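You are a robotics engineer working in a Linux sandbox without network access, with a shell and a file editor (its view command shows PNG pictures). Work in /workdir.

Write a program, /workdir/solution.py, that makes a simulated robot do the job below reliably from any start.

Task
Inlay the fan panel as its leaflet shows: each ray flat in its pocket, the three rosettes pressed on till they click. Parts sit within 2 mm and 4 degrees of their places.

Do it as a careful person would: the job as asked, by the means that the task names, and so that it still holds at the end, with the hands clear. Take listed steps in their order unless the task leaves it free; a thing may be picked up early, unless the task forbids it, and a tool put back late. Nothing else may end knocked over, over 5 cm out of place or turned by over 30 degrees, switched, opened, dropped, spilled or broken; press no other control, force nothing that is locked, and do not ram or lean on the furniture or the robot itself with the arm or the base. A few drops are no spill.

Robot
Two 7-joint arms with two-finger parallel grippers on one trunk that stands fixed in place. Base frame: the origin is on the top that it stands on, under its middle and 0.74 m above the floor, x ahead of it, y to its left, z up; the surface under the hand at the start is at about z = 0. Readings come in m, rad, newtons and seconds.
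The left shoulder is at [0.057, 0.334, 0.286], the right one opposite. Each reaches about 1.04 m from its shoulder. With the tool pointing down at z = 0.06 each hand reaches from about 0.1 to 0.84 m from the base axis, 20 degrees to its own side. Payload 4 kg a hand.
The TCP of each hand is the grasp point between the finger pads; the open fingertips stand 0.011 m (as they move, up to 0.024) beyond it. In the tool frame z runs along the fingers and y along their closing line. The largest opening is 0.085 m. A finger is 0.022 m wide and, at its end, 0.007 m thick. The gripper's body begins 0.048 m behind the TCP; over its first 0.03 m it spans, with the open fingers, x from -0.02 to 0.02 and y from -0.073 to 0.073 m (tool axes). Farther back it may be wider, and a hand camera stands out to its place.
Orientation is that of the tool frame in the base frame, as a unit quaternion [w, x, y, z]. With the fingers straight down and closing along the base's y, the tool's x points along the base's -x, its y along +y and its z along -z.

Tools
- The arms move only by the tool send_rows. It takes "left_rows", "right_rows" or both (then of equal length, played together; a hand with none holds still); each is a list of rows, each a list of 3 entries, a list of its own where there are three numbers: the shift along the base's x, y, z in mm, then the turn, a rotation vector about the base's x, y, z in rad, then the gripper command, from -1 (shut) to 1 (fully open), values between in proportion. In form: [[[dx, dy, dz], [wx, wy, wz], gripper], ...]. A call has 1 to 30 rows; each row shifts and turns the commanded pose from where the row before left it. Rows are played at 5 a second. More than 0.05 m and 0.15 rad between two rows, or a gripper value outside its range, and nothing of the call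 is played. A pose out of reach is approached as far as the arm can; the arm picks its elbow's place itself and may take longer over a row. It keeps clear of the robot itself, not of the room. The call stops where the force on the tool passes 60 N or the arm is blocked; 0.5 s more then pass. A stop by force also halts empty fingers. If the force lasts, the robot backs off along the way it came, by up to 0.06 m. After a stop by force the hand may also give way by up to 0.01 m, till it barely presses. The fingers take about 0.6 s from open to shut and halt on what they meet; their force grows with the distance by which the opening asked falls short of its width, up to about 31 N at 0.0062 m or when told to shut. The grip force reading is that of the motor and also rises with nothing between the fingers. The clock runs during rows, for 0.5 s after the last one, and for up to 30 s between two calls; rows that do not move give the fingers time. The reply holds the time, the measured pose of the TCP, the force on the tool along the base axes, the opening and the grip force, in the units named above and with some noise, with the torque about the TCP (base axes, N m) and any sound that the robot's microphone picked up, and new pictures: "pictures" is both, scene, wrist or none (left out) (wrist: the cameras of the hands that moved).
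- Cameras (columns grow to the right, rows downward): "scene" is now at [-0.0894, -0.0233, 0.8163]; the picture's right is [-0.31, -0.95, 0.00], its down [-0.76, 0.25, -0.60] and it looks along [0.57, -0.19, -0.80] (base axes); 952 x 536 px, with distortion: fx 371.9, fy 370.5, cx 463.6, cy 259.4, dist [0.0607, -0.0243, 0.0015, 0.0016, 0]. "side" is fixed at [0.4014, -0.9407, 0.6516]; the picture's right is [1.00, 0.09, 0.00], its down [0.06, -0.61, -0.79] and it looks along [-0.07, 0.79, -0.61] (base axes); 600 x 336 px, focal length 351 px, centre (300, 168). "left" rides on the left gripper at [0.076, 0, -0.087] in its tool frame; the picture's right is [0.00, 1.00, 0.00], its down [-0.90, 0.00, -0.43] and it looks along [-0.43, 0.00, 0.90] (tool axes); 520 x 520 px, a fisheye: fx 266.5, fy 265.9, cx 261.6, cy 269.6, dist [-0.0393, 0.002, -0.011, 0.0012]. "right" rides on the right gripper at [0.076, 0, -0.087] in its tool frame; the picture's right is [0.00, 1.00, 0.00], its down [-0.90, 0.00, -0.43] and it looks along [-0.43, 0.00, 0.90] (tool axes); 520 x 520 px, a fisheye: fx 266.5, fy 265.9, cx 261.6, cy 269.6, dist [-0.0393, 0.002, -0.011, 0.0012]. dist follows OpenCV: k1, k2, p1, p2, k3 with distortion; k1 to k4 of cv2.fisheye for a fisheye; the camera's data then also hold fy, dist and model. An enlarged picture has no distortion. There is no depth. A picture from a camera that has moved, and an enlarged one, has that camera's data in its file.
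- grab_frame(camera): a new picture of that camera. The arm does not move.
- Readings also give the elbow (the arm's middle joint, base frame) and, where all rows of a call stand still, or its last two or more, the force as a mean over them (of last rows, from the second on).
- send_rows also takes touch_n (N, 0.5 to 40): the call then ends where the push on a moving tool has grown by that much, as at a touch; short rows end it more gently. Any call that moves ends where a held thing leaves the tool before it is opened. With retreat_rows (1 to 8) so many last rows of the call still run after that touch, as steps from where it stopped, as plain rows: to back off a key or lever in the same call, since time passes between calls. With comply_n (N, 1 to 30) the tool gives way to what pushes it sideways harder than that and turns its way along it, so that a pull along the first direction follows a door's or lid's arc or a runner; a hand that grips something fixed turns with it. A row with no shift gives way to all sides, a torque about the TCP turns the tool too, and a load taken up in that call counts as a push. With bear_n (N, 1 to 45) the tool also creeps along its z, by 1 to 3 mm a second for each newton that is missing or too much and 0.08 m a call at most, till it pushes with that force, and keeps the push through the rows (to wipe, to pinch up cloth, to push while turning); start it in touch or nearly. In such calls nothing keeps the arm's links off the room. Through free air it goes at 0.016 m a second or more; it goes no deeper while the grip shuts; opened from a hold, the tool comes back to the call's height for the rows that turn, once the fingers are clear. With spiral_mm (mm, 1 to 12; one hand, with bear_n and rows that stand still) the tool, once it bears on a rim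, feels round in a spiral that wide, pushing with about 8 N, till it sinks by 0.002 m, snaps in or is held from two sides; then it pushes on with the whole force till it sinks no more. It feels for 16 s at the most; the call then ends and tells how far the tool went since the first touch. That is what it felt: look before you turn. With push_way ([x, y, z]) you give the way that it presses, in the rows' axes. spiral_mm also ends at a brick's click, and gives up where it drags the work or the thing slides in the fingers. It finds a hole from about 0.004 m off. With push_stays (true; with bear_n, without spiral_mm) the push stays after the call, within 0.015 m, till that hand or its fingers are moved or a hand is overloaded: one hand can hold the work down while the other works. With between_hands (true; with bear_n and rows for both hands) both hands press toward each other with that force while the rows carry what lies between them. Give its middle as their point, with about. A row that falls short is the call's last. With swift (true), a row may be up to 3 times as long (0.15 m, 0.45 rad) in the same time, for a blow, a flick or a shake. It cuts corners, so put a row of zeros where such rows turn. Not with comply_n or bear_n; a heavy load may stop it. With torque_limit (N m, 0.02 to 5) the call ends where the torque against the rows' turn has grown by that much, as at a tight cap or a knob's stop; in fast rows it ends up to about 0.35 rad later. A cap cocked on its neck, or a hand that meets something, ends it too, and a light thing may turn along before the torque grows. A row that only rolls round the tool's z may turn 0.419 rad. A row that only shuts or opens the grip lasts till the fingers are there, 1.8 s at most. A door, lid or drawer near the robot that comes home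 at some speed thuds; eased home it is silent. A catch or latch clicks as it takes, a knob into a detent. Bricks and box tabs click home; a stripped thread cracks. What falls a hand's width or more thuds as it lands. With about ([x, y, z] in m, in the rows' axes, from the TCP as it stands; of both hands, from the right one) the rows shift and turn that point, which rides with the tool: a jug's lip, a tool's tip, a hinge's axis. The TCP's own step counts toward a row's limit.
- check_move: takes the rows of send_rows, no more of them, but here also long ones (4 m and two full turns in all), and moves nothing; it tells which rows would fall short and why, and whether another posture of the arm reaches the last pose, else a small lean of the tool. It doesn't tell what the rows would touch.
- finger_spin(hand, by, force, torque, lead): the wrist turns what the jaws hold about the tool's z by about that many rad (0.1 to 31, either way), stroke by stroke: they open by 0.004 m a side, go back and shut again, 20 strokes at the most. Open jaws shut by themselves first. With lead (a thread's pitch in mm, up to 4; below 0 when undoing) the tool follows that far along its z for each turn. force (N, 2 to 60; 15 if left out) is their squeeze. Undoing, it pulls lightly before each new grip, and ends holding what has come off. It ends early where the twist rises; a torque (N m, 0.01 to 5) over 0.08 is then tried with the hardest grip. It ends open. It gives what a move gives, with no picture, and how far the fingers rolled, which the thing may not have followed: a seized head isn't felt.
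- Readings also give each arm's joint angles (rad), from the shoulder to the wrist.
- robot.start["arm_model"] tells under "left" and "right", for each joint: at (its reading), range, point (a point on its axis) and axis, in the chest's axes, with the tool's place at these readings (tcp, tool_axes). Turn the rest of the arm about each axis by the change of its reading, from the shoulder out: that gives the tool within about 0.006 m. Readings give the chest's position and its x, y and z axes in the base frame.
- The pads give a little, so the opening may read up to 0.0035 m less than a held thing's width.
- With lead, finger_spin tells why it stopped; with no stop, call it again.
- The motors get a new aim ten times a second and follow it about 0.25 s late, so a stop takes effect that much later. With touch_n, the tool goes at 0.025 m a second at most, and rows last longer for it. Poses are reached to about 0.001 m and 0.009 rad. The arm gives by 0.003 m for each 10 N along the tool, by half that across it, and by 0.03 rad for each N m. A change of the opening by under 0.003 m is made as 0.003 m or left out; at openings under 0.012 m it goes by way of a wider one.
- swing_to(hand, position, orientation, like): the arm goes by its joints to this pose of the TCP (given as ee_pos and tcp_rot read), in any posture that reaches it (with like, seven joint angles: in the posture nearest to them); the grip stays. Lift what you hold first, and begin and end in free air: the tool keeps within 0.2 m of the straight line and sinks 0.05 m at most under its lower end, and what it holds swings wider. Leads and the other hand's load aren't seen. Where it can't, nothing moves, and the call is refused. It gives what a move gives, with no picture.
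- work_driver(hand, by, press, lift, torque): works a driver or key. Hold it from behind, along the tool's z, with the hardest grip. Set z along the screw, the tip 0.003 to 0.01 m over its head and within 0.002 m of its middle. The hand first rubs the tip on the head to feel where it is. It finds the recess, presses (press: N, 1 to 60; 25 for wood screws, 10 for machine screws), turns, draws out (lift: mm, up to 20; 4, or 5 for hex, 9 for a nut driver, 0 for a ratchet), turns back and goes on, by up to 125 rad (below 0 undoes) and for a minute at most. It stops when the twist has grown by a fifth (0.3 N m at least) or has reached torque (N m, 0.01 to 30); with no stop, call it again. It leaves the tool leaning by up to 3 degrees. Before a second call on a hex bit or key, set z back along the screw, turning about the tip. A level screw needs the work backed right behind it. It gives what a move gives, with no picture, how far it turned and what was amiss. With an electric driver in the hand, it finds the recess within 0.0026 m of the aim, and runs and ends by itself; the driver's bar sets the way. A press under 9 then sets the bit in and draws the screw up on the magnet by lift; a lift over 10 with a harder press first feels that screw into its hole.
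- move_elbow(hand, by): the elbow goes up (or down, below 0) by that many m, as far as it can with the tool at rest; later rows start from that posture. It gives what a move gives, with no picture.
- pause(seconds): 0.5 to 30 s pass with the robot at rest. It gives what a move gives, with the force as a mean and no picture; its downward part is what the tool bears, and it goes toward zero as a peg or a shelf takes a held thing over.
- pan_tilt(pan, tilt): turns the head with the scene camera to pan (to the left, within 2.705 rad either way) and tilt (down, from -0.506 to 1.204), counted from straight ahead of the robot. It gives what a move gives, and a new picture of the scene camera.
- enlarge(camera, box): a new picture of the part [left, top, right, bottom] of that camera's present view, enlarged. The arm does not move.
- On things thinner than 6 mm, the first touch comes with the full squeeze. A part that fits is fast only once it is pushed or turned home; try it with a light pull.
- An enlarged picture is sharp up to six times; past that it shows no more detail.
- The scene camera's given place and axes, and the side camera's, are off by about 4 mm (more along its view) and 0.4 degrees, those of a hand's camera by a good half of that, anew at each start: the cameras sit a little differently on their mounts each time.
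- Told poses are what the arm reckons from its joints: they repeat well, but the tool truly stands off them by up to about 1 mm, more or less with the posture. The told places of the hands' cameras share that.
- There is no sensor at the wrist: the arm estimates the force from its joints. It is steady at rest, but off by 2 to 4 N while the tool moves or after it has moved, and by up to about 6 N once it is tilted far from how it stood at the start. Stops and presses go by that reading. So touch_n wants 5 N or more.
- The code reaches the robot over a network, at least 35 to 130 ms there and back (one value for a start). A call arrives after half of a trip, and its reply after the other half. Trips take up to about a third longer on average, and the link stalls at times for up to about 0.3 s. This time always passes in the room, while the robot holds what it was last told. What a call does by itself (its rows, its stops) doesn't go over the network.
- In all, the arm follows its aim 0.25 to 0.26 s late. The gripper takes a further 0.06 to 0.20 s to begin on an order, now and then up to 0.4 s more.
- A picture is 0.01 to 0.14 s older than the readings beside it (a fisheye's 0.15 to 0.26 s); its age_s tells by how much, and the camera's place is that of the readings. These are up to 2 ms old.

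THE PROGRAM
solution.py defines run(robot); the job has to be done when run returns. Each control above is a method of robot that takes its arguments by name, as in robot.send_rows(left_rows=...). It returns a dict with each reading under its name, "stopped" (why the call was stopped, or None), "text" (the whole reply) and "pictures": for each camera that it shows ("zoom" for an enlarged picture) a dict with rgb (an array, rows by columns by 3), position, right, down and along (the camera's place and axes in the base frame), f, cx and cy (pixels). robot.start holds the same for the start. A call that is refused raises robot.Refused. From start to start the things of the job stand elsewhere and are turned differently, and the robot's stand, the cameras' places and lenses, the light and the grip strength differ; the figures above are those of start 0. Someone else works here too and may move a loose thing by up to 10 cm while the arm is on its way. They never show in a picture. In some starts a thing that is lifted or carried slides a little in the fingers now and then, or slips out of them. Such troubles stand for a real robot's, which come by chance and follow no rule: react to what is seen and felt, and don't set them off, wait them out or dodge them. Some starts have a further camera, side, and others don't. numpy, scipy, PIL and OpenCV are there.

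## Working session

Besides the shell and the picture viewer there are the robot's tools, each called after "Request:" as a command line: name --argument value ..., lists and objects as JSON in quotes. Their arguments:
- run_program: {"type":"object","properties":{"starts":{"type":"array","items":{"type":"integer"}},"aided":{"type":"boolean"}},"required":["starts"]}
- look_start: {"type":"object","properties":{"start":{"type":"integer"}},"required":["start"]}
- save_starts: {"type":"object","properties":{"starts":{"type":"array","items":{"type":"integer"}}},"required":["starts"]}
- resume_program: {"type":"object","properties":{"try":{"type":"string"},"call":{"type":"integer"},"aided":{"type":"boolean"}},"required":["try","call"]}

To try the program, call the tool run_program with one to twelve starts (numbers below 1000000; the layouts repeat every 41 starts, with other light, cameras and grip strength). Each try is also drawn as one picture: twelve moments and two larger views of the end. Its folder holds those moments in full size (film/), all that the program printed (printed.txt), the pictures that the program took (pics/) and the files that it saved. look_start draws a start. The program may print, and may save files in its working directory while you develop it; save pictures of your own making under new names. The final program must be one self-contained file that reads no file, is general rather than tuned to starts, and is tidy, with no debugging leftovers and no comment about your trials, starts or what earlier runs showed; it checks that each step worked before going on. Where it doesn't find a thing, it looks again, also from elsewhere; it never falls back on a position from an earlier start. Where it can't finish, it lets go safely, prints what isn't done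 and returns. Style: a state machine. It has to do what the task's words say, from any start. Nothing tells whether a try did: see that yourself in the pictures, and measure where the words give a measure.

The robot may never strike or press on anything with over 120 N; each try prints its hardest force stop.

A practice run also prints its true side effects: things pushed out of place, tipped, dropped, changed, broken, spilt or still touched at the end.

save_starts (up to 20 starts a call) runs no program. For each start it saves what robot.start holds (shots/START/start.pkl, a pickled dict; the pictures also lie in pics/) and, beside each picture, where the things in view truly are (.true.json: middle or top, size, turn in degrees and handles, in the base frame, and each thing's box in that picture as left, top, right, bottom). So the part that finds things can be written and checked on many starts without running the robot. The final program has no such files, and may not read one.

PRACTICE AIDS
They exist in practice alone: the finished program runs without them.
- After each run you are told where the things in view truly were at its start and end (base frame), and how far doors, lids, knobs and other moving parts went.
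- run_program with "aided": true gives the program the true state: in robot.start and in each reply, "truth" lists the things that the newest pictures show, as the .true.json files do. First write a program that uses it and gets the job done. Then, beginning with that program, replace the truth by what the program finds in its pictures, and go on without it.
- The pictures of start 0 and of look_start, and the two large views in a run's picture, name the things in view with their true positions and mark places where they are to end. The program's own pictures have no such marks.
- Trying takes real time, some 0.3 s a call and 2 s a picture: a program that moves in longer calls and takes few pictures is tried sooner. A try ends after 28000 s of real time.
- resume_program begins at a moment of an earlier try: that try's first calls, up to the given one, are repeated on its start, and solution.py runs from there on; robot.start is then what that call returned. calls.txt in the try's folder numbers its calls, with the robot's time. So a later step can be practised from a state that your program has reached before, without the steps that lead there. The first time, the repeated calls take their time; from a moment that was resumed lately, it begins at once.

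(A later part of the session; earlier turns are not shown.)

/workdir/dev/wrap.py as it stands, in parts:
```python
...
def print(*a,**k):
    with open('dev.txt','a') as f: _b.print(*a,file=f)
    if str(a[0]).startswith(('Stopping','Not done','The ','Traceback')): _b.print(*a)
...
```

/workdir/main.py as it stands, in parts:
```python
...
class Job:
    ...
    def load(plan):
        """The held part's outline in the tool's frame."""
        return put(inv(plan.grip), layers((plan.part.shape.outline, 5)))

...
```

```bash
cd /workdir && sed -n 520,900p main.py
```

```text
    masks, parts = likeness(rgb, oak), []
    for shape, wood in kinds:
        angles = np.arange(0, 2 * np.pi, np.radians(6)) if shape is RAY else np.arange(4) * np.pi / 2 / shape.petals
        score, turned = matches(masks[wood], valid, shape.outline, angles, CELL, 10)
        for _ in range(8):
            cell = np.unravel_index(score.argmax(), score.shape)
            if score[cell] < 0.4:
                break
            middle, eye = places[cell], view.pose[:3, 3]
            ground = PANEL_TOP if on_panel(panel, middle) else BOARD_TOP
            middle = middle + (eye - middle) * (ground - BOARD_TOP) / (eye[2] - middle[2])
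            guess = level(*middle[:2], ground, turned[cell])
            pose, support = fit([view], shape.edges, guess, (10, 10, 4, 0.15, 0.1, 0.2), (6, 4, 3, 2, 2))
            if support > 0.7 and wood_at(view, shape, pose, oak) == wood:
                parts.append(Part(shape, wood, pose, support))
            score[norm(places - places[cell], axis=-1) < 28] = -1
    return parts


def fit_part(views, shape, guess, spread):
    """Pose and support of a part near the guess in close views; other tilts are tried if need be."""
    scale = views[0].lens["f"] / put(views[0].inverse, guess[:3, 3])[2]
    reaches = [*np.rint(np.clip(scale * np.array([5, 3.5, 2, 1.2]), 3, 36)), 3, 2, 2]
    best = best_of(fit(views, shape.edges, guess, spread, reaches[first:]) for first in (3, 0))
    for turn in np.kron(np.diag(np.minimum(spread[3:], (0.35, 0.15, 0.15))), [[1], [-1]]):
        if best[1] > 0.85:
            break
        start = guess @ frame((0, 0, 8), turn) @ level(z=-8)
        best = best_of([best, fit(views, shape.edges, start, spread, reaches)])
    return best


def outline_miss(view, shape, pose):
    """By how many mm the picture's edges stand off a part's outline at this pose, in the worst stretch."""
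    samples = shape.edges(view, pose)
    scale = view.lens["f"] / put(view.inverse, pose[:3, 3])[2]
    found = view.seek(pose, samples[samples["kind"] == NEW_MATERIAL], np.rint(2.6 * scale))
    if found is None:
        return np.inf
    samples, _, offset, strength = found
    misses = np.where(strength > 2.5, np.abs(offset) / scale, 3)
    x, y, _ = samples["point"].T
    stretches = np.digitize(x, (-56, -10, 38) if shape is RAY else (0,)) * 2 + (y > 0)
    return max(np.median(misses[stretches == stretch]) for stretch in set(stretches)
               if (stretches == stretch).sum() > 3)


# ------------------------------------------------------------------ moving

WRIST = (0, 0, -310)                        # the wrist's centre in the tool's frame
WRIST_RANGE = (252, 718)                    # its distances from the shoulder that the elbow allows
LANE_X = 330.0                              # out of the shoulders' dead zones, short of the leaflet
LEAFLET_WIDTH, LEAFLET_HEIGHT, LEAFLET_DEPTH, LEAFLET_SLOPE = 420.0, 265.0, 195.0, 0.6
COLUMNS = np.array([(15, 0, 58, 130), (60, 330, 52, 330), (60, -330, 52, 330)])     # x, y, radius, height
HAND_BALLS = np.array([(0, 0, 5, 22), (0, 35, -45, 30), (0, -35, -45, 30), (76, 0, -90, 28),
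                       (-58, 0, -100, 28), (45, 0, -155, 50), (0, 0, -150, 48), (0, 0, -230, 48),
                       (0, 0, -310, 58)], float)


def clearance(tools, leaflet, load=None):
    """The least room between a hand at these poses, with its load, and the leaflet, wall and robot."""
    balls = HAND_BALLS if load is None else np.vstack([HAND_BALLS, np.c_[load, np.full(len(load), 5)]])
    x, y, z = np.concatenate([put(tool, balls[:, :3]) for tool in tools]).T
    rooms = [np.maximum(np.hypot(x - cx, y - cy) - radius, z - height) for cx, cy, radius, height in COLUMNS]
    if leaflet is not None:
        face = (leaflet[0] + LEAFLET_SLOPE * z - x) / np.hypot(1, LEAFLET_SLOPE)
        rooms.append(np.max([face, np.abs(y - leaflet[1]) - LEAFLET_WIDTH / 2, z - LEAFLET_HEIGHT], 0))
        rooms.append(leaflet[0] + LEAFLET_DEPTH - x)
    return (np.min(rooms, 0) - np.tile(balls[:, 3], len(tools))).min()


class Hand:
    """One arm with its gripper and camera."""

    def __init__(self, robot, name):
        self.robot, self.name = robot, name
        self.side = 1 if name == "left" else -1
        self.shoulder = np.array([60.0, 330.0 * self.side, 286.0])
        self.camera_error = np.eye(4)
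        self.oak = None
        self.parked = False
        self.clicked = False
        self.grip = 1.0
        self.read(robot.start)
        self.aim = self.pose                # where the rows sent so far lead; the arm scatters about it
        self.lens = robot.start["pictures"].get(name) or robot.grab_frame(camera=name)["pictures"][name]
        self.mount = inv(self.pose) @ camera_pose(self.lens)

    def read(self, reply):
        self.reply = reply
        self.clicked |= "snap" in str(reply.get("heard")) or "click" in str(reply.get("heard"))
        w, x, y, z = reply[f"{self.name}_tcp_rot"]
        self.pose = frame(1000 * np.array(reply[f"{self.name}_ee_pos"]), Rotation.from_quat((x, y, z, w)).as_rotvec())
        self.opening = 1000 * reply[f"{self.name}_grip_width"]
        rough = self.bearing(self.pose) + self.side * (np.pi - reply[f"{self.name}_joint angles"][6])
        self.yaw = rough + wrap(self.split(self.pose)[1] - rough)

    @staticmethod
    def split(pose):
        """A tool pose as its lean from straight down (a rotation vector) and its yaw."""
        axis = np.cross((0, 0, -1), pose[:3, 2])
        lean = axis / max(norm(axis), 1e-12) * np.arccos(np.clip(-pose[2, 2], -1, 1))
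        return lean, yaw_of(frame(turn=-lean) @ pose @ DOWN)

    def bearing(self, pose):
        """The direction from the shoulder to the wrist, seen from above."""
        x, y, _ = put(pose, WRIST) - self.shoulder
        return np.arctan2(y, x)

    def winding(self, pose):
        """The yaw by which to reach a pose, and how far that winds the wrist from mid-range."""
        middle = self.bearing(pose) + np.pi * self.side
        wound = wrap(self.split(pose)[1] - middle)
        return middle + wound, abs(wound)

    def reaches(self, pose):
        return WRIST_RANGE[0] < norm(put(pose, WRIST) - self.shoulder) < WRIST_RANGE[1]

    def path(self, start, yaw, goals, step, swing=0.13):
        """Poses from the start through the goals, no more than step and swing apart, and the last yaw."""
        poses = []
        for goal in goals:
            (lean, _), (goal_lean, goal_yaw) = self.split(start), self.split(goal)
            shift, turn = goal[:3, 3] - start[:3, 3], wrap(goal_yaw - yaw)
            if abs(turn) > 0.35 or norm(shift[:2]) > 100:
                turn = self.winding(goal)[0] - yaw
            count = int(max(norm(shift) / step, (abs(turn) + norm(goal_lean - lean)) / swing)) + 1
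            poses += [frame(start[:3, 3] + share * shift, lean + share * (goal_lean - lean))
                      @ level(yaw=yaw + share * turn) @ DOWN for share in np.arange(1, count + 1) / count]
            start, yaw = goal, yaw + turn
        return poses, yaw

    def route(self, start, yaw, goal, leaflet, load=None):
        """Goals that lead to a pose: straight, or by way of the free lane where that has more room."""
        def in_lane(pose):
            return level(x=LANE_X - pose[0, 3]) @ pose

        def merit(goals):
            poses = self.path(start, yaw, goals, 30, 0.25)[0]
            return min(clearance(poses, leaflet, load), 20) - 10 * sum(not self.reaches(pose) for pose in poses)

        return max(([goal], [in_lane(start), goal], [in_lane(goal), goal], [in_lane(start), in_lane(goal), goal]),
                   key=lambda goals: merit(goals) - len(goals))

    def rows(self, poses):
        return [[(after[:3, 3] - before[:3, 3]).tolist(), turn_of(after @ inv(before)).tolist(), self.grip]
                for before, after in zip([self.aim] + poses, poses)]

    def can_follow(self, goals):
        rows = self.rows(self.path(self.aim, self.yaw, goals, 400, 0.8)[0])
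        try:
            return "fall short" not in self.robot.check_move(**{f"{self.name}_rows": rows})["text"]
        except self.robot.Refused:
            return False

    def send(self, poses, **options):
        """Play one row to each pose; tells whether all were played to their end."""
        self.parked = False
        self.read(self.robot.send_rows(**{f"{self.name}_rows": self.rows(poses)}, **options))
        played = self.reply["stopped"] is None and "out of reach" not in self.reply["text"]
        self.aim = blend(poses[-1], self.pose, 0.35) if played and "bear_n" not in options else self.pose
        return played

    def move(self, *goals, step=35, **options):
        """Go through the goals and come to rest; tells whether the hand arrived."""
        poses = self.path(self.aim, self.yaw, goals, step)[0] + [goals[-1]]
        legs = np.array_split(poses, len(poses) // 28 + 1)
        return all(self.send(list(leg), **options) for leg in legs) and gap(self.pose, goals[-1])[0] < 6

    def swing(self, pose):
        """Go to a pose by the joints, into the plain posture with the elbow up."""
        x, y, z, w = Rotation.from_matrix(pose[:3, :3]).as_quat()
        bearing, yaw = self.bearing(pose), self.winding(pose)[0]
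        like = [-self.side * bearing, 0.4, 0, 1.5, 0, 1.3, np.pi - self.side * (yaw - bearing)]
        self.read(self.robot.swing_to(hand=self.name, position=(pose[:3, 3] / 1000).tolist(),
                                      orientation=[w, x, y, z], like=like))
        self.aim = self.pose

    def open_to(self, opening):
        self.grip = float(np.clip(opening / 42.5 - 1, -1, 1))
        self.send([self.aim] * 3)

    def bear(self, force, **options):
        """Push down with this force."""
        self.send([self.aim] * 6, bear_n=force, push_way=[0, 0, -1], **options)

    def wide_view(self):
        return View(self.robot.grab_frame(camera=self.name)["pictures"][self.name], self)

    def close_view(self, shape, pose, margin):
        """An enlarged view of a part at this pose."""
        rim = shape.outline * (1 + margin / norm(shape.outline, axis=1, keepdims=True))
        points = put(pose, layers((rim, 0), (rim * 0.8, PART_HEIGHT)))
        pixels = project(self.lens, put(inv(self.pose @ self.mount @ self.camera_error), points))
        size = np.array(self.lens["rgb"].shape[1::-1])
        low = np.clip(pixels.min(0), 0, size - 60)
        high = np.clip(pixels.max(0), low + 50, size - 1)
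        reply = self.robot.enlarge(camera=self.name, box=[int(value) for value in (*low, *high)])
        return View(reply["pictures"]["zoom"], self)


def calibrate(sightings):
    """The camera's error on its mount, and the panel's pose, from (told camera pose, panel in camera) pairs.

    The third value is the largest disagreement that is left between the sightings.
    """
    marks = layers((circle(0, 60, 110, 6), PANEL_TOP))
    first = sightings[0][0] @ sightings[0][1]

    def unpack(values):
        return frame(values[:3], values[3:6]), level(*values[6:8], 0, values[8])

    def misfit(values):
        error, panel = unpack(values)
        return np.concatenate([(put(told @ error @ seen, marks) - put(panel, marks)).ravel()
                               for told, seen in sightings] + [values[:6] * (0.1, 0.1, 0.1, 40, 40, 40)])

    solved = least_squares(misfit, np.r_[np.zeros(6), first[:2, 3], yaw_of(first)], x_scale="jac")
    return *unpack(solved.x), np.abs(solved.fun[:-6]).max()


# ------------------------------------------------------------------ the job

HOVER = 45.0                                # over a grip, for looking
CARRY_Z = 62.0                              # a carried part's underside clears all that is inlaid
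LOOK_Z, PARK_Z = 240.0, 300.0
MOST_ATTEMPTS, MOST_STEPS = 7, 600
LYING = (15, 15, 6, 0.3, 0.2, 0.3)          # how far a fit may move a part that lies loose
HELD = (6, 6, 4, 0.15, 0.15, 0.15)          # and one between the fingers
HELD_RAY = (6, 6, 4, 0.002, 0.15, 0.15)     # whose flat sides keep it from rolling


class Stuck(Exception):
    """The job can't go on."""


@dataclass(eq=False)
class Plan:
    hand: Hand
    part: Part
    place: Place
    grip: np.ndarray        # the tool in the part's frame
    petal: int              # which of the place's poses the part is to take
    cost: float

    @property
    def pick(self):
        return self.part.pose @ self.grip

    @property
    def held(self):
        """The part's pose while it is in the fingers."""
        return self.hand.pose @ inv(self.grip)

    def home(self, panel):
        return self.place.poses(panel)[self.petal]


class Job:
    """The state machine: each state is a method that returns the next one, or None at the end."""

    def __init__(self, robot):
        self.robot = robot
        self.hands = [Hand(robot, "right"), Hand(robot, "left")]
        self.places = leaflet_places()
        self.panel = None
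        self.leaflet = None
        self.loose = []
        self.plan = None
        self.holding = False
        self.searches = 0

    def run(self):
        state = self.find_panel
        try:
            for _ in range(MOST_STEPS):
                state = state()
                if state is None:
                    break
        except (Stuck, self.robot.Refused) as reason:
            print(f"Stopping: {reason}")
        self.let_go()
        missing = [place.name for place in self.places if not place.filled]
        print("Not done: " + ", ".join(missing) if missing else "The fan panel is inlaid.")

    # ---- helpers

    def travel(self, hand, goal, load=None):
        """Bring a hand to a pose, never lower on the way than at the higher end."""
        top = max(hand.pose[2, 3], goal[2, 3]) if load is not None else max(min(hand.pose[2, 3], 130), goal[2, 3], 105)
        return hand.move(*self.way(hand, hand.pose, hand.yaw, goal, min(top, 130), load))

    def way(self, hand, start, yaw, goal, floor, load=None):
        """Goals from a start to a pose that cross the table with the TCP at the floor's height or over."""
        distance, angle = gap(start, goal)
        if distance < 25 and angle < 0.3:
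            return [goal]
        up, over = (raised(pose, max(floor - pose[2, 3], 0)) for pose in (start, goal))
        goals = [up] + hand.route(up, yaw, over, self.leaflet, load) + [goal]
        return [pose for before, pose in zip([start] + goals, goals) if max(gap(before, pose)) > 0.01]

    def look_pose(self, hand, x, y, z=LOOK_Z, yaw=0.0):
        """A pose from which the hand's camera looks down on (x, y), or as near to that as it reaches."""
        least = hand.side * hand.bearing(level(x, y) @ DOWN) + 0.5
        pose = level(x, y, z, hand.side * max(hand.side * yaw, least)) @ level(x=10) @ DOWN
        for _ in range(40):
            if hand.reaches(pose):
                break
            outward = (put(pose, WRIST) - hand.shoulder) * (1, 1, 0)
            pose = frame(outward / norm(outward) * (10 if norm(outward) < 400 else -10)) @ pose
        return pose

    def park(self, hand):
        """Take a hand out of the way, and set its arm right if that has wound itself up."""
        if hand.parked:
            return
        goal = level(380, 520 * hand.side, PARK_Z, np.clip(hand.yaw * hand.side, 1.2, 5.5) * hand.side) @ DOWN
        if not self.travel(hand, goal) or hand.reply[f"{hand.name}_elbow"][2] < 0.58:
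            hand.move(raised(hand.pose, PARK_Z - hand.pose[2, 3]))
            with suppress(self.robot.Refused):
                hand.swing(goal)
        hand.parked = True

    def make_way_for(self, hand):
        for other in self.hands:
            if other is not hand:
                self.park(other)

    def inlaid(self):
        return [place for place in self.places if place.filled]

    def sight_panel(self, hand, in_the_way):
        """The panel's pose as the hand sees it past these solids, or None if it has gone from its place."""
        view = hand.wide_view()
        view.hide(in_the_way)
        panel, support = fit_panel(view, level(*self.panel[:2, 3], 0, yaw_of(self.panel)), self.inlaid())
        return panel if support > 0.7 else None

    def search_panel(self, hands):
        """Look for the panel from one place after another."""
        for hand in hands:
            spots = [None] + [(x, y * hand.side) for y in (50, 220) for x in (330, 450)]
            for spot in spots:
                if spot is not None:
                    self.make_way_for(hand)
                    self.travel(hand, self.look_pose(hand, *spot, PARK_Z, 0.4 * hand.side))
                panel = find_panel(hand.wide_view(), self.inlaid())
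                if panel is not None:
                    self.panel = panel
                    return
        raise Stuck("the panel is not to be seen")

    def wanted(self):
        """The empty places of the leaflet's present step."""
        empty = [place for place in self.places if not place.filled]
        return [place for place in empty if place.step == min(other.step for other in empty)]

    def note_parts(self, hand):
        """Add what the hand's camera shows now to the loose parts."""
        kinds = {(place.shape, place.wood): None for place in self.places if not place.filled}
        for part in find_parts(hand.wide_view(), kinds, hand.oak, self.panel):
            middle = part.pose[:3, 3]
            if any(place.filled and place.shape is part.shape and place.miss(self.panel, part.pose)[0] < 15
                   for place in self.places):
                continue
            same = [other for other in self.loose if norm(other.pose[:2, 3] - middle[:2]) < 22]
            if all(part.support > other.support for other in same):
                self.loose = [other for other in self.loose if other not in same] + [part]

    def strain(self, hand, pose, load=None):
        """The cost of a tool pose low over the work: infinite out of reach, high in a tight spot."""
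        if not (hand.reaches(pose) and hand.reaches(raised(pose, HOVER))):
            return np.inf
        room = clearance([pose], self.leaflet, load)
        return 60 * max(hand.winding(pose)[1] - 2.5, 0) ** 2 + 1.5 * max(15 - room, 0)

    def plans(self, parts, places):
        """The ways to bring one of the parts to one of the places, the easiest first."""
        plans = []
        for hand in self.hands:
            for part in parts:
```

```bash
cd /workdir && sed -n 900,1260p main.py; cat dev/wrap.py; cat mk.sh dev/d.sh
```

```text
            for part in parts:
                across = hand.side * (part.pose[1, 3] - put(self.panel, PANEL_MIDDLE)[1]) < -150
                for lean, grip in part.shape.grips():
                    pick = part.pose @ grip
                    cost = self.strain(hand, pick) + abs(lean) + 0.5 * max(-lean, 0) + 7 * across
                    cost += 2 * (part.shape is RAY and grip[0, 0] > 0) + 0.3 * abs(hand.winding(pick)[0] - hand.yaw)
                    for place in places if cost < 60 else ():
                        for petal, home in enumerate(place.poses(self.panel)):
                            turn = abs(hand.winding(home @ grip)[0] - hand.winding(pick)[0])
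                            total = cost + self.strain(hand, home @ grip) + turn
                            if total < 80:
                                plans.append(Plan(hand, part, place, grip, petal, total))
        return sorted(plans, key=lambda plan: plan.cost)

    def first_workable(self, plans):
        """The first plan whose whole way the arm can follow, or None."""
        refused = []
        for plan in plans:
            hand = plan.hand
            if any(other.hand is hand and gap(other.pick, plan.pick)[1] < 0.05 and other.part is plan.part
                   and gap(other.home(self.panel), plan.home(self.panel))[1] < 1.2 for other in refused):
                continue
            self.make_way_for(hand)
            goals = self.way(hand, hand.pose, hand.yaw, raised(plan.pick, HOVER), 105) + [plan.pick]
            yaw = hand.path(hand.pose, hand.yaw, goals, 400, 0.8)[1]
            end = plan.home(self.panel) @ plan.grip
            goals += self.way(hand, plan.pick, yaw, end, CARRY_Z + plan.grip[2, 3], self.load(plan))
            if hand.can_follow(goals):
                return plan
            refused.append(plan)
            if len(refused) == 30:
                break
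        return None

    @staticmethod
    def load(plan):
        """The held part's outline in the tool's frame."""
        return put(inv(plan.grip), layers((plan.part.shape.outline, 5)))

    def sight_held(self):
        """Measure how the part sits in the fingers; tells whether it is still there."""
        plan = self.plan
        hand, shape = plan.hand, plan.part.shape
        if hand.opening < 8:
            return False
        view = hand.close_view(shape, plan.held, 7)
        pose, support = fit_part([view], shape, plan.held, HELD_RAY if shape is RAY else HELD)
        if support > 0.55:
            plan.grip = inv(pose) @ hand.pose
        return support > 0.55

    def release(self):
        """Open the fingers just clear of the handle and rise."""
        hand = self.plan.hand
        hand.open_to(max(hand.opening, self.plan.part.shape.width) + 7)
        self.holding = False
        hand.move(raised(hand.pose, 16), raised(hand.pose, HOVER), step=12)

    def set_down(self):
        """Put the held part down on whatever is under it."""
        hand = self.plan.hand
        underside = self.plan.held[2, 3]
        hand.move(raised(hand.pose, -max(underside, 0)), step=4, touch_n=6)
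        self.plan.part.pose = self.plan.held
        self.release()

    def let_go(self):
        if self.holding:
            self.set_down()
        for hand in self.hands:
            self.park(hand)

    # ---- states

    def find_panel(self):
        self.search_panel(self.hands)
        return self.calibrate_cameras

    def calibrate_cameras(self):
        """Each hand sights the panel from three sides, which tells how its camera sits on its mount."""
        for hand in self.hands:
            self.make_way_for(hand)
            for _ in range(3):
                x, y, _ = put(self.panel, PANEL_MIDDLE)
                views, sightings = [], []
                for aside, z, yaw in ((0, LOOK_Z, 0.4), (110, 170, 1.6), (0, LOOK_Z, 3.1)):
                    if not self.travel(hand, self.look_pose(hand, x, y + aside * hand.side, z, yaw * hand.side)):
                        self.park(hand)
                        break
                    views.append(hand.wide_view())
                    panel, support = fit_panel(views[-1], self.panel, (), (20, 20, 8, 0.02, 0.02, 0.1), (8, 6, 4, 2, 2))
                    if support < 0.75:
                        self.search_panel([hand])
                        break
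                    sightings.append((views[-1].told, views[-1].inverse @ panel))
                else:
                    error, panel, misfit = calibrate(sightings)
                    if misfit < 1.5:
                        break
            else:
                raise Stuck(f"the {hand.name} camera's views of the panel disagree")
            hand.camera_error, self.panel = error, panel
            spots = views[0].pixels(put(panel, layers((inset(PANEL_OUTLINE[:61], 7)[2:-2], PANEL_TOP))))
            columns, rows = np.rint(spots[views[0].pick(views[0].clear, spots) > 0]).astype(int).T
            hand.oak = np.median(tones(views[0].rgb[rows, columns]), 0)
            if self.leaflet is None:
                self.leaflet = find_leaflet(views, hand.oak)
        return self.survey

    def survey(self):
        """Look over both sides of the panel, and over the panel itself if that is not enough."""
        self.searches += 1
        if self.searches > 4:
            raise Stuck(f"no part for the {self.wanted()[0].name} is in sight and in reach")
        self.loose = []
        _, middle, _ = put(self.panel, PANEL_MIDDLE)
        for hand in sorted(self.hands, key=lambda hand: hand.parked):
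            self.make_way_for(hand)
            hand.open_to(85)
            spots = [(300, 360), (460, 360)]
            if self.searches > 1:
                spots = [(330, 60), (470, 130), (480, 440), (300, 480), (250, 250)]
            for x, aside in spots:
                yaw = hand.side * (0.3 if self.searches < 3 else 1.2 * (self.searches - 2))
                self.travel(hand, self.look_pose(hand, x, middle + aside * hand.side, yaw=yaw))
                self.note_parts(hand)
        return self.choose

    def choose(self):
        """Pick the part, place, hand and grip for the next move of the leaflet's present step."""
        places = self.wanted()
        if not places:
            return None
        parts = [part for part in self.loose if (part.shape, part.wood) == (places[0].shape, places[0].wood)]
        self.plan = self.first_workable(self.plans(parts, places))
        if self.plan is None:
            return self.survey
        self.plan.place.attempts += 1
        if self.plan.place.attempts > MOST_ATTEMPTS:
            raise Stuck(f"the {self.plan.place.name} won't go home")
        return self.approach

    def approach(self):
        """Measure the part from beside its grip and from over it, till hand and part agree."""
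        for _ in range(3):
            plan = self.plan
            hand, part = plan.hand, plan.part
            hand.grip = (part.shape.width + 18) / 42.5 - 1
            over = raised(plan.pick, HOVER)
            beside = min((frame(sign * 55 * over[:3, 1] * (1, 1, 0) + (0, 0, 15)) @ over for sign in (1, -1)),
                         key=lambda pose: self.strain(hand, pose))
            views, pose = [], part.pose
            for station in (beside, over):
                if not self.travel(hand, station):
                    self.park(hand)
                    return self.choose
                views.append(hand.close_view(part.shape, pose, 14))
                pose, support = fit_part(views, part.shape, pose, LYING)
                if support < 0.55 or wood_at(views[-1], part.shape, pose, hand.oak) != part.wood:
                    return self.look_around
            distance, angle = gap(part.pose, pose)
            part.pose = pose
            if distance < 12 and angle < 0.25 and hand.can_follow([raised(plan.pick, 30), plan.pick]):
                return self.grasp
            self.plan = self.first_workable(self.plans([part], [plan.place]))
            if self.plan is None:
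                self.loose.remove(part)
                return self.choose
        return self.choose

    def look_around(self):
        """The part is not where it was thought to be: look over that neighbourhood again."""
        hand, part = self.plan.hand, self.plan.part
        x, y = part.pose[:2, 3]
        self.loose = [other for other in self.loose if other is not part]
        hand.grip = 1.0
        self.travel(hand, self.look_pose(hand, x, y, yaw=hand.yaw))
        self.note_parts(hand)
        return self.choose

    def grasp(self):
        plan = self.plan
        hand, shape = plan.hand, plan.part.shape
        hand.move(raised(plan.pick, 30), plan.pick @ level(z=-15), step=15)
        hand.move(plan.pick, step=5, touch_n=8)
        if gap(hand.pose, plan.pick)[0] < 3:
            hand.open_to(0)
            self.holding = True
            if abs(hand.opening - shape.width) < 4 and self.sight_held():
                return self.carry
        self.release()
        return self.approach

    def carry(self):
        """Bring the part over its place."""
        plan = self.plan
        hand, home = plan.hand, plan.home(self.panel)
        goal = raised(home, CARRY_Z - home[2, 3]) @ plan.grip
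        arrived = self.travel(hand, goal, self.load(plan))
        if not self.sight_held():
            return self.lost
        if not arrived:
            self.set_down()
            return self.choose
        return self.align

    def lost(self):
        """The part has left the fingers, or can't be made out in them."""
        hand = self.plan.hand
        self.plan.part.pose = self.plan.held
        if hand.opening > 8:
            self.set_down()
        self.holding = False
        return self.look_around

    def align(self):
        """Measure the panel from over the place, bring the part just over it, and see that nothing shifted."""
        plan = self.plan
        hand, shape = plan.hand, plan.part.shape
        panel = self.sight_panel(hand, shape.solids(plan.held))
        if panel is None:
            return self.refind_panel
        self.panel = panel
        home = plan.home(panel)
        if shape.apart(plan.held, home) > 6:
            return self.retry
        goal = raised(home, shape.entry + 4)
        hand.move(raised(goal, 8) @ plan.grip, goal @ plan.grip, step=12)
        grip = plan.grip
        if not self.sight_held():
            return self.lost
        panel = self.sight_panel(hand, shape.solids(plan.held))
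        shifted = shape.apart(plan.held, hand.pose @ inv(grip)) > 1.2 or gap(grip, plan.grip)[1] > 0.06
        if shifted or panel is None or shape.apart(plan.home(panel), home) > 4:
            return self.retry
        return self.lay_in if shape is RAY else self.press_on

    def refind_panel(self):
        hand = self.plan.hand
        hand.move(raised(hand.pose, 100))
        self.search_panel([hand])
        return self.carry

    def lower(self, force, slack):
        """Lower the held part to its home, feeling round if it lands on a rim; tells whether it went in."""
        plan = self.plan
        hand, goal = plan.hand, plan.home(self.panel) @ plan.grip
        hand.move(raised(goal, plan.part.shape.entry + 2), step=4)
        hand.move(raised(goal, -0.5), step=3, touch_n=force)
        if hand.pose[2, 3] - goal[2, 3] > slack:
            hand.bear(force, spiral_mm=3)
        return hand.pose[2, 3] - goal[2, 3] < slack

    def lay_in(self):
        """Lower the ray onto the floor of its pocket."""
        if not self.lower(10, 3):
            return self.retry
        self.release()
        return self.check

    def press_on(self):
        """Set the rosette on its peg and press till it clicks."""
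        hand = self.plan.hand
        hand.clicked = False
        if not self.lower(10, 5):
            return self.retry
        for force in (30, 44):
            if not hand.clicked:
                hand.bear(force)
        if not hand.clicked:
            return self.retry
        self.release()
        return self.check

    def retry(self):
        """Rise and come to the place anew."""
        plan = self.plan
        plan.place.attempts += 1
        if plan.place.attempts > MOST_ATTEMPTS:
            raise Stuck(f"the {plan.place.name} won't go home")
        plan.hand.move(raised(plan.hand.pose, max(CARRY_Z - plan.held[2, 3], 0)), step=10)
        return self.carry

    def check(self):
        """See from straight above whether the part that was let go sits in its place."""
        plan = self.plan
        hand, part, place = plan.hand, plan.part, plan.place
        part.pose = plan.home(self.panel)
        aside = (part.pose - hand.pose @ hand.mount)[:3, 3] * (1, 1, 0)
        hand.move(frame(aside * max(1 - 30 / norm(aside), 0)) @ hand.pose)
        panel = self.sight_panel(hand, part.shape.solids(part.pose))
        if panel is None:
            self.search_panel([hand])
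            self.travel(hand, raised(plan.home(self.panel) @ plan.grip, HOVER))
            return self.check
        self.panel, part.pose = panel, plan.home(panel)
        view = hand.close_view(part.shape, part.pose, 8)
        if part.shape is RAY:
            place.filled = (outline_miss(view, RAY, part.pose) < 1.45
                            and wood_at(view, RAY, part.pose, hand.oak) == part.wood)
        else:
            place.filled = True
            sideways, upward, angle = place.miss(panel, fit_part([view], part.shape, part.pose, HELD)[0])
            if max(sideways, upward) > 2 or angle > np.radians(4):
                print(f"The {place.name} has clicked, but looks out of true.")
        if place.filled:
            self.loose.remove(part)
            self.searches = 0
        return self.choose


def run(robot):
    Job(robot).run()


# ---- development only
import pickle as _pk, time as _tm, traceback as _tb
_LOG=[]; _STATE=['']
import builtins as _b
def print(*a,**k):
    with open('dev.txt','a') as f: _b.print(*a,file=f)
    if str(a[0]).startswith(('Stopping','Not done','The ','Traceback')): _b.print(*a)
def _draw(view,edges,pose,label):
    im=view.rgb.copy(); im[view.clear==0]=(im[view.clear==0]*0.8).astype(np.uint8)+np.array([0,0,40],np.uint8)
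    if pose is not None:
        s=edges(view,pose); at=view.pixels(put(pose,s['point'] if s.dtype.names else s)); ok=view.pick(view.clear,at)>0
        for u,v in at[ok]: cv2.circle(im,(int(u*8),int(v*8)),6,(0,255,0),-1,cv2.LINE_AA,3)
    cv2.putText(im,label,(5,20),0,0.6,(255,255,0),2)
    return im
def _note(kind,view,edges,guess,pose,support):
    n=len(_LOG); cv2.imwrite(f'fit_{n:03d}_{_STATE[0]}.jpg',_draw(view,edges,pose,f'{n} {_STATE[0]} {kind} {support:.2f}')[...,::-1],[1,88])
    lens={k:v for k,v in view.lens.items() if k!='rgb'}
    _LOG.append(dict(kind=kind,state=_STATE[0],png=cv2.imencode('.png',view.rgb)[1],clear=cv2.imencode('.png',view.clear)[1],lens=lens,cam=view.pose,guess=guess,pose=pose,support=support,hand=view._hand))
    return n
_vi=View.__init__
def _vinit(s,picture,hand):
    _vi(s,picture,hand); s._hand=dict(name=hand.name,pose=hand.pose.copy(),opening=hand.opening,error=hand.camera_error,oak=hand.oak,truth=hand.reply.get('truth'))
View.__init__=_vinit
def _six(p): return np.r_[p[:3,3],np.degrees(turn_of(p))].round(1).tolist()
_fp=fit_part
def fit_part(views,shape,guess,spread):
    pose,sup=_fp(views,shape,guess,spread); view=views[-1]
    tr=[t for t in view._hand['truth'] or [] if shape.name in t['name'] and norm(1000*np.array(t['centre'])-put(pose,(0,0,11.5)))<15]
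    if tr: print('        truth-est',(1000*np.array(tr[0]['centre'])-put(pose,(0,0,11.5))).round(1),'yaw',tr[0]['yaw'],'tilt',tr[0]['tilt'])
    n=_note(shape.name,view,shape.edges,guess,pose,sup)
    print(f'    #{n} {shape.name} sup {sup:.2f} moved',_six(inv(guess)@pose),'at',pose[:3,3].round(1),'yaw %.1f tilt %.1f'%(np.degrees(yaw_of(pose)),np.degrees(tilt_of(pose))),'w %.1f'%view._hand['opening'])
    return pose,sup
_fl=fit_panel
_quiet=[False]
def fit_panel(view,guess,inlaid=(),*a,**k):
    pose,sup=_fl(view,guess,inlaid,*a,**k)
    if _quiet[0]: return pose,sup
    n=_note('panel',view,partial(panel_edges,inlaid=inlaid),guess,pose,sup); _LOG[-1]['inlaid']=[p.name for p in inlaid]
    print(f'    #{n} panel sup {sup:.2f}',_six(pose))
    return pose,sup
_fnd=find_panel
def find_panel(view,inlaid):
    _quiet[0]=True; pose=_fnd(view,inlaid); _quiet[0]=False
    n=_note('findpanel',view,partial(panel_edges,inlaid=inlaid),None,pose,0); print(f'    #{n} find panel',None if pose is None else _six(pose))
    return pose
_mv=Hand.move
def _move(s,*goals,**k):
    ok=_mv(s,*goals,**k)
    if not ok or _STATE[0] in('lay_in','press_on'): print('      move',ok,(s.pose-goals[-1])[:3,3].round(1),np.degrees(turn_of(s.pose@inv(goals[-1]))).round(1), '' if ok else ('to',goals[-1][:3,3].round(),s.reply[s.name+'_joint angles']))
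    return ok
Hand.move=_move
_fps=find_parts
def find_parts(view,kinds,oak,*a):
    parts=_fps(view,kinds,oak,*a)
    n=_note('wide',view,lambda v,p:np.vstack([np.zeros((1,3))]+[put(q.pose,q.shape.edges(v,q.pose)['point']) for q in parts]),None,np.eye(4),0)
    print(f'    #{n} parts',[(q.wood[0]+q.shape.name[0],*q.pose[:2,3].round().astype(int).tolist(),round(float(q.support),2)) for q in parts])
    return parts
_wa=wood_at
def wood_at(view,shape,pose,oak):
    w=_wa(view,shape,pose,oak)
    if view.lens.get('model')!='fisheye':
        spots=np.vstack([layers((shape.outline*share,10)) for share in (0.2,0.35,0.5,0.65,0.8)]); px=view.pixels(put(pose,spots))
        c,r=np.rint(px[view.pick(view.clear,px)>0]).astype(int).T
        if len(c): print('      tone',w,(tones(np.median(view.rgb[r,c],0))-oak).round(2))
    return w
_om=outline_miss
def outline_miss(view,shape,pose):
    m=_om(view,shape,pose); n=_note(shape.name,view,shape.edges,pose,pose,m); print(f'    #{n} {shape.name} miss {m:.2f}'); return m
_cal=calibrate
def calibrate(s):
    e,p,m=_cal(s); print('    calib',np.r_[e[:3,3],np.degrees(turn_of(e))].round(2),_six(p),round(m,2)); return e,p,m
_send=Hand.send
def _snd(s,rows,**k):
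    ok=_send(s,rows,**k); r=s.reply
    if not ok or k or r.get('heard') or 'out of reach' in r['text']: print('    send',s.name[0],k,'->',r['stopped'] and r['stopped'][:110],s.pose[:3,3].round(1),'F',np.round(r[s.name+'_wrist_force'],1),{a:b for a,b in r.items() if 'sound' in a or 'heard' in a})
    if 'out of reach' in r['text'] or 'spiral_mm' in k: print('     ',[x for x in r['text'].split(chr(10)) if not x.startswith(('left_','right_','chest','head','t:','truth'))])
    return ok
Hand.send=_snd
def _wrap(name):
    f=getattr(Job,name)
    def g(s,*a,**k):
        _STATE[0]=name; p=s.plan
        print(f'[{max(h.reply["t"] for h in s.hands):.0f}] {name}',(f'{p.hand.name} {p.place.name} cost {p.cost:.0f} from {p.part.pose[:3,3].round()} lean {np.degrees(norm(Hand.split(p.pick)[0])):.0f}' if name=='approach' else f'leaflet {s.leaflet}' if name=='survey' else ''),flush=True)
        return f(s,*a,**k)
    g.__name__=name; setattr(Job,name,g)
import inspect as _in
_src=None
for _n in list(Job.__dict__)[list(Job.__dict__).index('find_panel'):]:
    if callable(Job.__dict__[_n]) and not _n.startswith('_') and _n!='lower': _wrap(_n)
def run(robot):
    try:
        job=Job(robot); job.run()
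        print('PANEL',_six(job.panel))
    except Exception: print(_tb.format_exc())
    finally: _pk.dump(_LOG,open('log.pkl','wb'))
#!/bin/sh
cat main.py dev/wrap.py > solution.py; python3 -c "import solution"
#!/bin/sh
# usage: d.sh RUN  -> filtered dev log
grep -v "^left_\|^right_\|^t:\|^chest\|^head" runs/$1/dev.txt | sed 's/stopped in row \([0-9]*\) ([a-z]* hand): /r\1 /; s/the force on the tool changed by as much as was asked.*now [a-z ]*/touch /' | cut -c1-${2:-190}
```

```bash
cd /workdir && ls; ls dev; ls shots | head -50 | tr '\n' ' '; ls shots/3/pics; python3 -c "
import json
d=json.load(open('shots/3/pics/000_scene.true.json'))
print(type(d)); 
for t in (d if isinstance(d,list) else d.get('things',d)): print(t)
"
```

```text
dev
main.py
mk.sh
pics
runs
shots
solution.py
start0
tmp
tools.py
v.png
v2.png
anom.py
col.py
d.sh
e1.py
e2.py
e3.py
geo.py
gpanel.py
gray.py
gros.py
lg.py
lib0.py
main_v1.py
main_v2.py
show.py
t_col.py
t_fit.py
t_mask.py
t_seat.py
t_start.py
wrap.py
x.py
0 1 10 11 12 123 13 14 15 16 17 18 19 2 20 21 22 23 24 25 26 27 28 29 3 30 31 32 33 34 35 36 37 38 39 4 40 41 42 43 44 5 6 7 8 82 83 9 000_left.json
000_left.png
000_left.true.json
000_right.json
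000_right.png
000_right.true.json
000_scene.json
000_scene.png
000_scene.true.json
000_side.json
000_side.png
000_side.true.json
<class 'dict'>
{'name': 'fan panel', 'centre': [0.259, 0.006, 0.021], 'size': [0.368, 0.226, 0.042], 'yaw': -88.0, 'tilt': 0, 'foot_top_z': [0.0, 0.042], 'box': [357, 243, 540, 354]}
{'name': 'walnut ray', 'centre': [0.305, 0.29, 0.021], 'size': [0.125, 0.044, 0.023], 'yaw': -90.0, 'tilt': 0, 'foot_top_z': [0.009, 0.032], 'box': [284, 271, 344, 290]}
{'name': 'lime ray', 'centre': [0.195, -0.283, 0.021], 'size': [0.125, 0.044, 0.023], 'yaw': 90.0, 'tilt': 0, 'foot_top_z': [0.009, 0.032], 'box': [554, 300, 613, 321]}
{'name': 'cherry ray', 'centre': [0.185, 0.29, 0.021], 'size': [0.125, 0.044, 0.023], 'yaw': -90.0, 'tilt': 0, 'foot_top_z': [0.009, 0.032], 'box': [275, 323, 340, 345]}
{'name': 'lime ray', 'centre': [0.381, 0.311, 0.021], 'size': [0.125, 0.044, 0.023], 'yaw': 91.0, 'tilt': 0, 'foot_top_z': [0.009, 0.032], 'box': [279, 245, 337, 264]}
{'name': 'walnut ray', 'centre': [0.351, -0.423, 0.021], 'size': [0.125, 0.044, 0.023], 'yaw': -139.0, 'tilt': 0, 'foot_top_z': [0.009, 0.032], 'box': [605, 224, 654, 262]}
{'name': 'lime ray', 'centre': [0.495, -0.311, 0.017], 'size': [0.125, 0.044, 0.023], 'yaw': 178.0, 'tilt': 5, 'foot_top_z': [0.0, 0.035], 'box': [559, 177, 579, 217]}
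{'name': 'cherry ray', 'centre': [0.265, -0.283, 0.021], 'size': [0.125, 0.044, 0.023], 'yaw': -90.0, 'tilt': 0, 'foot_top_z': [0.009, 0.032], 'box': [547, 268, 605, 288]}
{'name': 'lime ray', 'centre': [0.245, 0.29, 0.021], 'size': [0.125, 0.044, 0.023], 'yaw': 90.0, 'tilt': 0, 'foot_top_z': [0.009, 0.032], 'box': [280, 298, 342, 320]}
{'name': 'walnut ray', 'centre': [0.476, 0.35, 0.018], 'size': [0.125, 0.044, 0.023], 'yaw': -119.0, 'tilt': 11, 'foot_top_z': [-0.003, 0.038], 'box': [274, 211, 320, 233]}
{'name': 'large rosette', 'centre': [0.205, -0.438, 0.02], 'size': [0.091, 0.091, 0.023], 'yaw': -20.0, 'tilt': 0, 'foot_top_z': [0.009, 0.032], 'box': [631, 280, 669, 319]}
{'name': 'small rosette', 'centre': [0.205, 0.41, 0.02], 'size': [0.041, 0.041, 0.023], 'yaw': -90.0, 'tilt': 0, 'foot_top_z': [0.009, 0.032], 'box': [238, 321, 261, 341]}
{'name': 'small rosette', 'centre': [0.277, 0.418, 0.02], 'size': [0.041, 0.041, 0.023], 'yaw': 35.0, 'tilt': 0, 'foot_top_z': [0.009, 0.032], 'box': [241, 290, 262, 309]}
{'name': 'fan panel leaflet', 'centre': [0.582, 0.03, 0.133], 'size': [0.42, 0.193, 0.265], 'yaw': -90.0, 'tilt': 0, 'foot_top_z': [0.0, 0.265], 'box': [313, 69, 519, 216]}
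{'name': 'duster', 'centre': [0.507, 0.542, 0.018], 'corners': [[0.418, 0.587, 0.001], [0.374, 0.474, 0.001], [0.598, 0.51, 0.01], [0.59, 0.594, 0.014]], 'top_z': 0.055, 'own_corners': [[0.566, 0.599, 0.003], [0.609, 0.522, 0.007], [0.37, 0.49, 0.001], [0.538, 0.615, 0.009]], 'lies_open': 0.31, 'box': [175, 181, 246, 265]}
{'name': 'ray board', 'centre': [0.305, 0.335, 0.005], 'size': [0.24, 0.31, 0.009], 'yaw': -90.0, 'tilt': 0, 'foot_top_z': [0.0, 0.009], 'box': [227, 222, 354, 358]}
```

```bash
cd /workdir && for r in 1 3 4; do echo == $r; dev/d.sh 017_start$r 200 | tail -32; done
```

```text
== 1
    send l {} -> None [ 170.8 -292.3  152.5] F [ 1.6 -1.5 -1.2] {}
      ['left hand out of reach, approached as far as the arm can: row 10 (row 10: the arm would meet the other arm; short by 0.022 m and 0.0 rad)', "left joints allow a turn about the tool's z of: [0.
      move False [ 31.1 119.2  49.6] [ 1.3 -0.3 -0.1] ('to', array([ 140., -412.,  103.]), [1.131, 0.84, -0.497, 1.194, 0.384, 1.037, -0.051])
[393] choose 
[393] approach left lime ray in pocket 2 cost 31 from [ 194. -434.    5.] lean 11
    send l {} -> None [ 171.1 -292.5  150.9] F [ 0.9 -0.1  0.8] {}
      ['left hand out of reach, approached as far as the arm can: row 10 (row 10: the arm would meet the other arm; short by 0.02 m and 0.0 rad)', "left joints allow a turn about the tool's z of: [0.0
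      move False [ 31.4 119.   48. ] [ 1.5 -0.1 -0.2] ('to', array([ 140., -412.,  103.]), [1.127, 0.845, -0.503, 1.192, 0.387, 1.038, -0.052])
[405] choose 
[405] approach left lime ray in pocket 2 cost 31 from [ 194. -434.    5.] lean 11
    send l {} -> None [ 170.8 -292.7  152. ] F [ 0.7 -0.5 -0.8] {}
      ['left hand out of reach, approached as far as the arm can: row 10 (row 10: the arm would meet the other arm; short by 0.02 m and 0.0 rad)', "left joints allow a turn about the tool's z of: [0.0
      move False [ 31.1 118.8  49.1] [1.4 0.1 0.1] ('to', array([ 140., -412.,  103.]), [1.115, 0.85, -0.532, 1.187, 0.41, 1.047, -0.07])
[417] choose 
[417] approach left lime ray in pocket 2 cost 31 from [ 194. -434.    5.] lean 11
    send l {} -> None [ 170.9 -292.8  150.5] F [-0.4  1.  -2.5] {}
      ['left hand out of reach, approached as far as the arm can: row 10 (row 10: the arm would meet the other arm; short by 0.02 m and 0.0 rad)', "left joints allow a turn about the tool's z of: [0.0
      move False [ 31.2 118.7  47.6] [ 1.3 -0.4  0. ] ('to', array([ 140., -412.,  103.]), [1.112, 0.85, -0.541, 1.197, 0.428, 1.038, -0.084])
[431] choose 
[431] approach left lime ray in pocket 2 cost 31 from [ 194. -434.    5.] lean 11
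    send l {} -> None [ 170.8 -291.7  151.6] F [ 0.3  0.7 -1.1] {}
      ['left hand out of reach, approached as far as the arm can: row 10 (row 10: the arm would meet the other arm; short by 0.022 m and 0.0 rad)', "left joints allow a turn about the tool's z of: [0.
      move False [ 31.1 119.8  48.7] [ 1.6 -0.2 -0.2] ('to', array([ 140., -412.,  103.]), [1.105, 0.855, -0.559, 1.189, 0.438, 1.054, -0.086])
[443] choose 
[443] approach left lime ray in pocket 2 cost 31 from [ 194. -434.    5.] lean 11
    send l {} -> None [ 170.4 -292.6  150.6] F [ 0.9  1.4 -1.6] {}
      ['left hand out of reach, approached as far as the arm can: row 10 (row 10: the arm would meet the other arm; short by 0.02 m and 0.0 rad)', "left joints allow a turn about the tool's z of: [0.0
      move False [ 30.7 118.9  47.7] [ 1.3 -0.3  0.3] ('to', array([ 140., -412.,  103.]), [1.098, 0.859, -0.572, 1.194, 0.454, 1.047, -0.101])
[455] choose 
Stopping: the lime ray in pocket 2 won't go home
Not done: lime ray in pocket 2, large rosette, right small rosette, left small rosette
PANEL [229.4, -155.0, 0.1, 0.0, 0.0, -84.4]
== 3
    send r {} -> None [175.8 305.5 147.4] F [-0.7 -1.4 -0.6] {}
      ['right hand out of reach, approached as far as the arm can: row 11 (row 11: the arm would meet the other arm; short by 0.035 m and 0.0 rad)', "right joints allow a turn about the tool's z of: [
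      move False [ 24.3 -98.7  48. ] [-1.2 -0.1  0.2] ('to', array([151., 404.,  99.]), [1.285, 0.831, -0.152, 1.134, 0.054, 1.03, 0.185])
[489] choose 
[489] approach right left small rosette cost 17 from [205. 410.   5.] lean 11
    send r {} -> None [175.7 305.  147.8] F [ 0.5 -2.8  0.6] {}
      ['right hand out of reach, approached as far as the arm can: row 11 (row 11: the arm would meet the other arm; short by 0.035 m and 0.0 rad)', "right joints allow a turn about the tool's z of: [
      move False [ 24.2 -99.2  48.4] [-1.3 -0.5  0.1] ('to', array([151., 404.,  99.]), [1.292, 0.827, -0.141, 1.14, 0.054, 1.026, 0.185])
[503] choose 
[503] approach right left small rosette cost 17 from [205. 410.   5.] lean 11
    send r {} -> None [175.5 303.8 147.2] F [-0.3 -0.4 -1.1] {}
      ['right hand out of reach, approached as far as the arm can: row 11 (row 11: the arm would meet the other arm; short by 0.035 m and 0.0 rad)', "right joints allow a turn about the tool's z of: [
      move False [  24.  -100.4   47.8] [-1.2 -0.1  0. ] ('to', array([151., 404.,  99.]), [1.276, 0.827, -0.169, 1.143, 0.072, 1.025, 0.173])
[515] choose 
[515] approach right left small rosette cost 17 from [205. 410.   5.] lean 11
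    send r {} -> None [175.7 303.7 147.7] F [-1.2 -0.3  0.9] {}
      ['right hand out of reach, approached as far as the arm can: row 11 (row 11: the arm would meet the other arm; short by 0.035 m and 0.0 rad)', "right joints allow a turn about the tool's z of: [
      move False [  24.2 -100.5   48.3] [-1.  -0.2  0. ] ('to', array([151., 404.,  99.]), [1.285, 0.824, -0.15, 1.148, 0.058, 1.021, 0.182])
[529] choose 
[529] approach right left small rosette cost 17 from [205. 410.   5.] lean 11
    send r {} -> None [175.6 304.6 147.9] F [ 0.3 -0.7  0.1] {}
      ['right hand out of reach, approached as far as the arm can: row 11 (row 11: the arm would meet the other arm; short by 0.035 m and 0.0 rad)', "right joints allow a turn about the tool's z of: [
      move False [ 24.1 -99.6  48.5] [-1.1 -0.6 -0.1] ('to', array([151., 404.,  99.]), [1.276, 0.827, -0.176, 1.143, 0.087, 1.025, 0.159])
[542] choose 
[542] approach right left small rosette cost 17 from [205. 410.   5.] lean 11
    send r {} -> None [175.5 306.  148. ] F [-0.8 -1.8  0.4] {}
      ['right hand out of reach, approached as far as the arm can: row 11 (row 11: the arm would meet the other arm; short by 0.033 m and 0.0 rad)', "right joints allow a turn about the tool's z of: [
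      move False [ 24.  -98.2  48.6] [-1.3  0.   0.2] ('to', array([151., 404.,  99.]), [1.269, 0.834, -0.185, 1.131, 0.084, 1.033, 0.168])
[555] choose 
Stopping: the left small rosette won't go home
Not done: left small rosette
PANEL [196.6, -0.6, -0.0, 0.0, 0.0, -89.1]
== 4
    send r {} -> None [180.9 295.7 157.8] F [ 0.9 -0.2  0.1] {}
      ["right hand out of reach, approached as far as the arm can: row 15 (row 15: the arm would meet the robot's body; short by 0.035 m and 0.105 rad)", "right joints allow a turn about the tool's z 
      move False [  50.2 -127.8   57. ] [ -5.5   4.2 -23.2] ('to', array([131., 424., 101.]), [1.403, 0.771, 0.15, 1.218, -0.257, 0.993, 0.276])
[488] choose 
[488] approach right left small rosette cost 22 from [181. 446.   6.] lean 16
    send r {} -> None [168.5 283.5 154.4] F [-1.3  1.5  0.2] {}
      ['right hand out of reach, approached as far as the arm can: row 9 (row 9: the arm would meet the other arm; short by 0.01 m and 0.0 rad)', "right joints allow a turn about the tool's z of: [4.0
      move False [  37.8 -140.    53.6] [-2.7  0.1 -3.4] ('to', array([131., 424., 101.]), [1.382, 0.728, 0.091, 1.323, -0.234, 0.901, 0.621])
[501] choose 
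[501] approach right left small rosette cost 22 from [181. 446.   6.] lean 16
    send r {} -> None [169.2 279.7 153.7] F [-0.8  1.   1.1] {}
      ['right hand out of reach, approached as far as the arm can: row 9 (row 9: the arm would meet the other arm; short by 0.014 m and 0.0 rad)', "right joints allow a turn about the tool's z of: [4.
      move False [  38.5 -143.8   52.9] [-2.7 -0.5 -0.4] ('to', array([131., 424., 101.]), [1.391, 0.721, 0.11, 1.337, -0.253, 0.899, 0.691])
[514] choose 
[514] approach right left small rosette cost 22 from [181. 446.   6.] lean 16
    send r {} -> None [168.7 279.5 155.5] F [0.2 0.5 1.2] {}
      ['right hand out of reach, approached as far as the arm can: row 9 (row 9: the arm would meet the other arm; short by 0.014 m and 0.0 rad)', "right joints allow a turn about the tool's z of: [4.
      move False [  38.  -144.    54.7] [-2.3 -0.8 -0. ] ('to', array([131., 424., 101.]), [1.386, 0.716, 0.096, 1.34, -0.239, 0.894, 0.688])
[527] choose 
[527] approach right left small rosette cost 22 from [181. 446.   6.] lean 16
    send r {} -> None [168.3 279.3 154.9] F [ 0.7 -0.3  1.4] {}
      ['right hand out of reach, approached as far as the arm can: row 9 (row 9: the arm would meet the other arm; short by 0.014 m and 0.0 rad)', "right joints allow a turn about the tool's z of: [4.
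      move False [  37.6 -144.2   54.1] [-2.2 -0.7  0.1] ('to', array([131., 424., 101.]), [1.403, 0.716, 0.129, 1.347, -0.271, 0.894, 0.714])
[539] choose 
[539] approach right left small rosette cost 22 from [181. 446.   6.] lean 16
    send r {} -> None [168.9 278.5 154.8] F [0.5 0.9 0.2] {}
      ['right hand out of reach, approached as far as the arm can: row 9 (row 9: the arm would meet the other arm; short by 0.016 m and 0.0 rad)', "right joints allow a turn about the tool's z of: [4.
      move False [  38.2 -145.    54. ] [-2.3 -0.9  0.1] ('to', array([131., 424., 101.]), [1.405, 0.716, 0.131, 1.347, -0.267, 0.895, 0.71])
[552] choose 
Stopping: the left small rosette won't go home
Not done: left small rosette
PANEL [248.1, 57.0, 0.0, 0.0, -0.0, -87.9]
```

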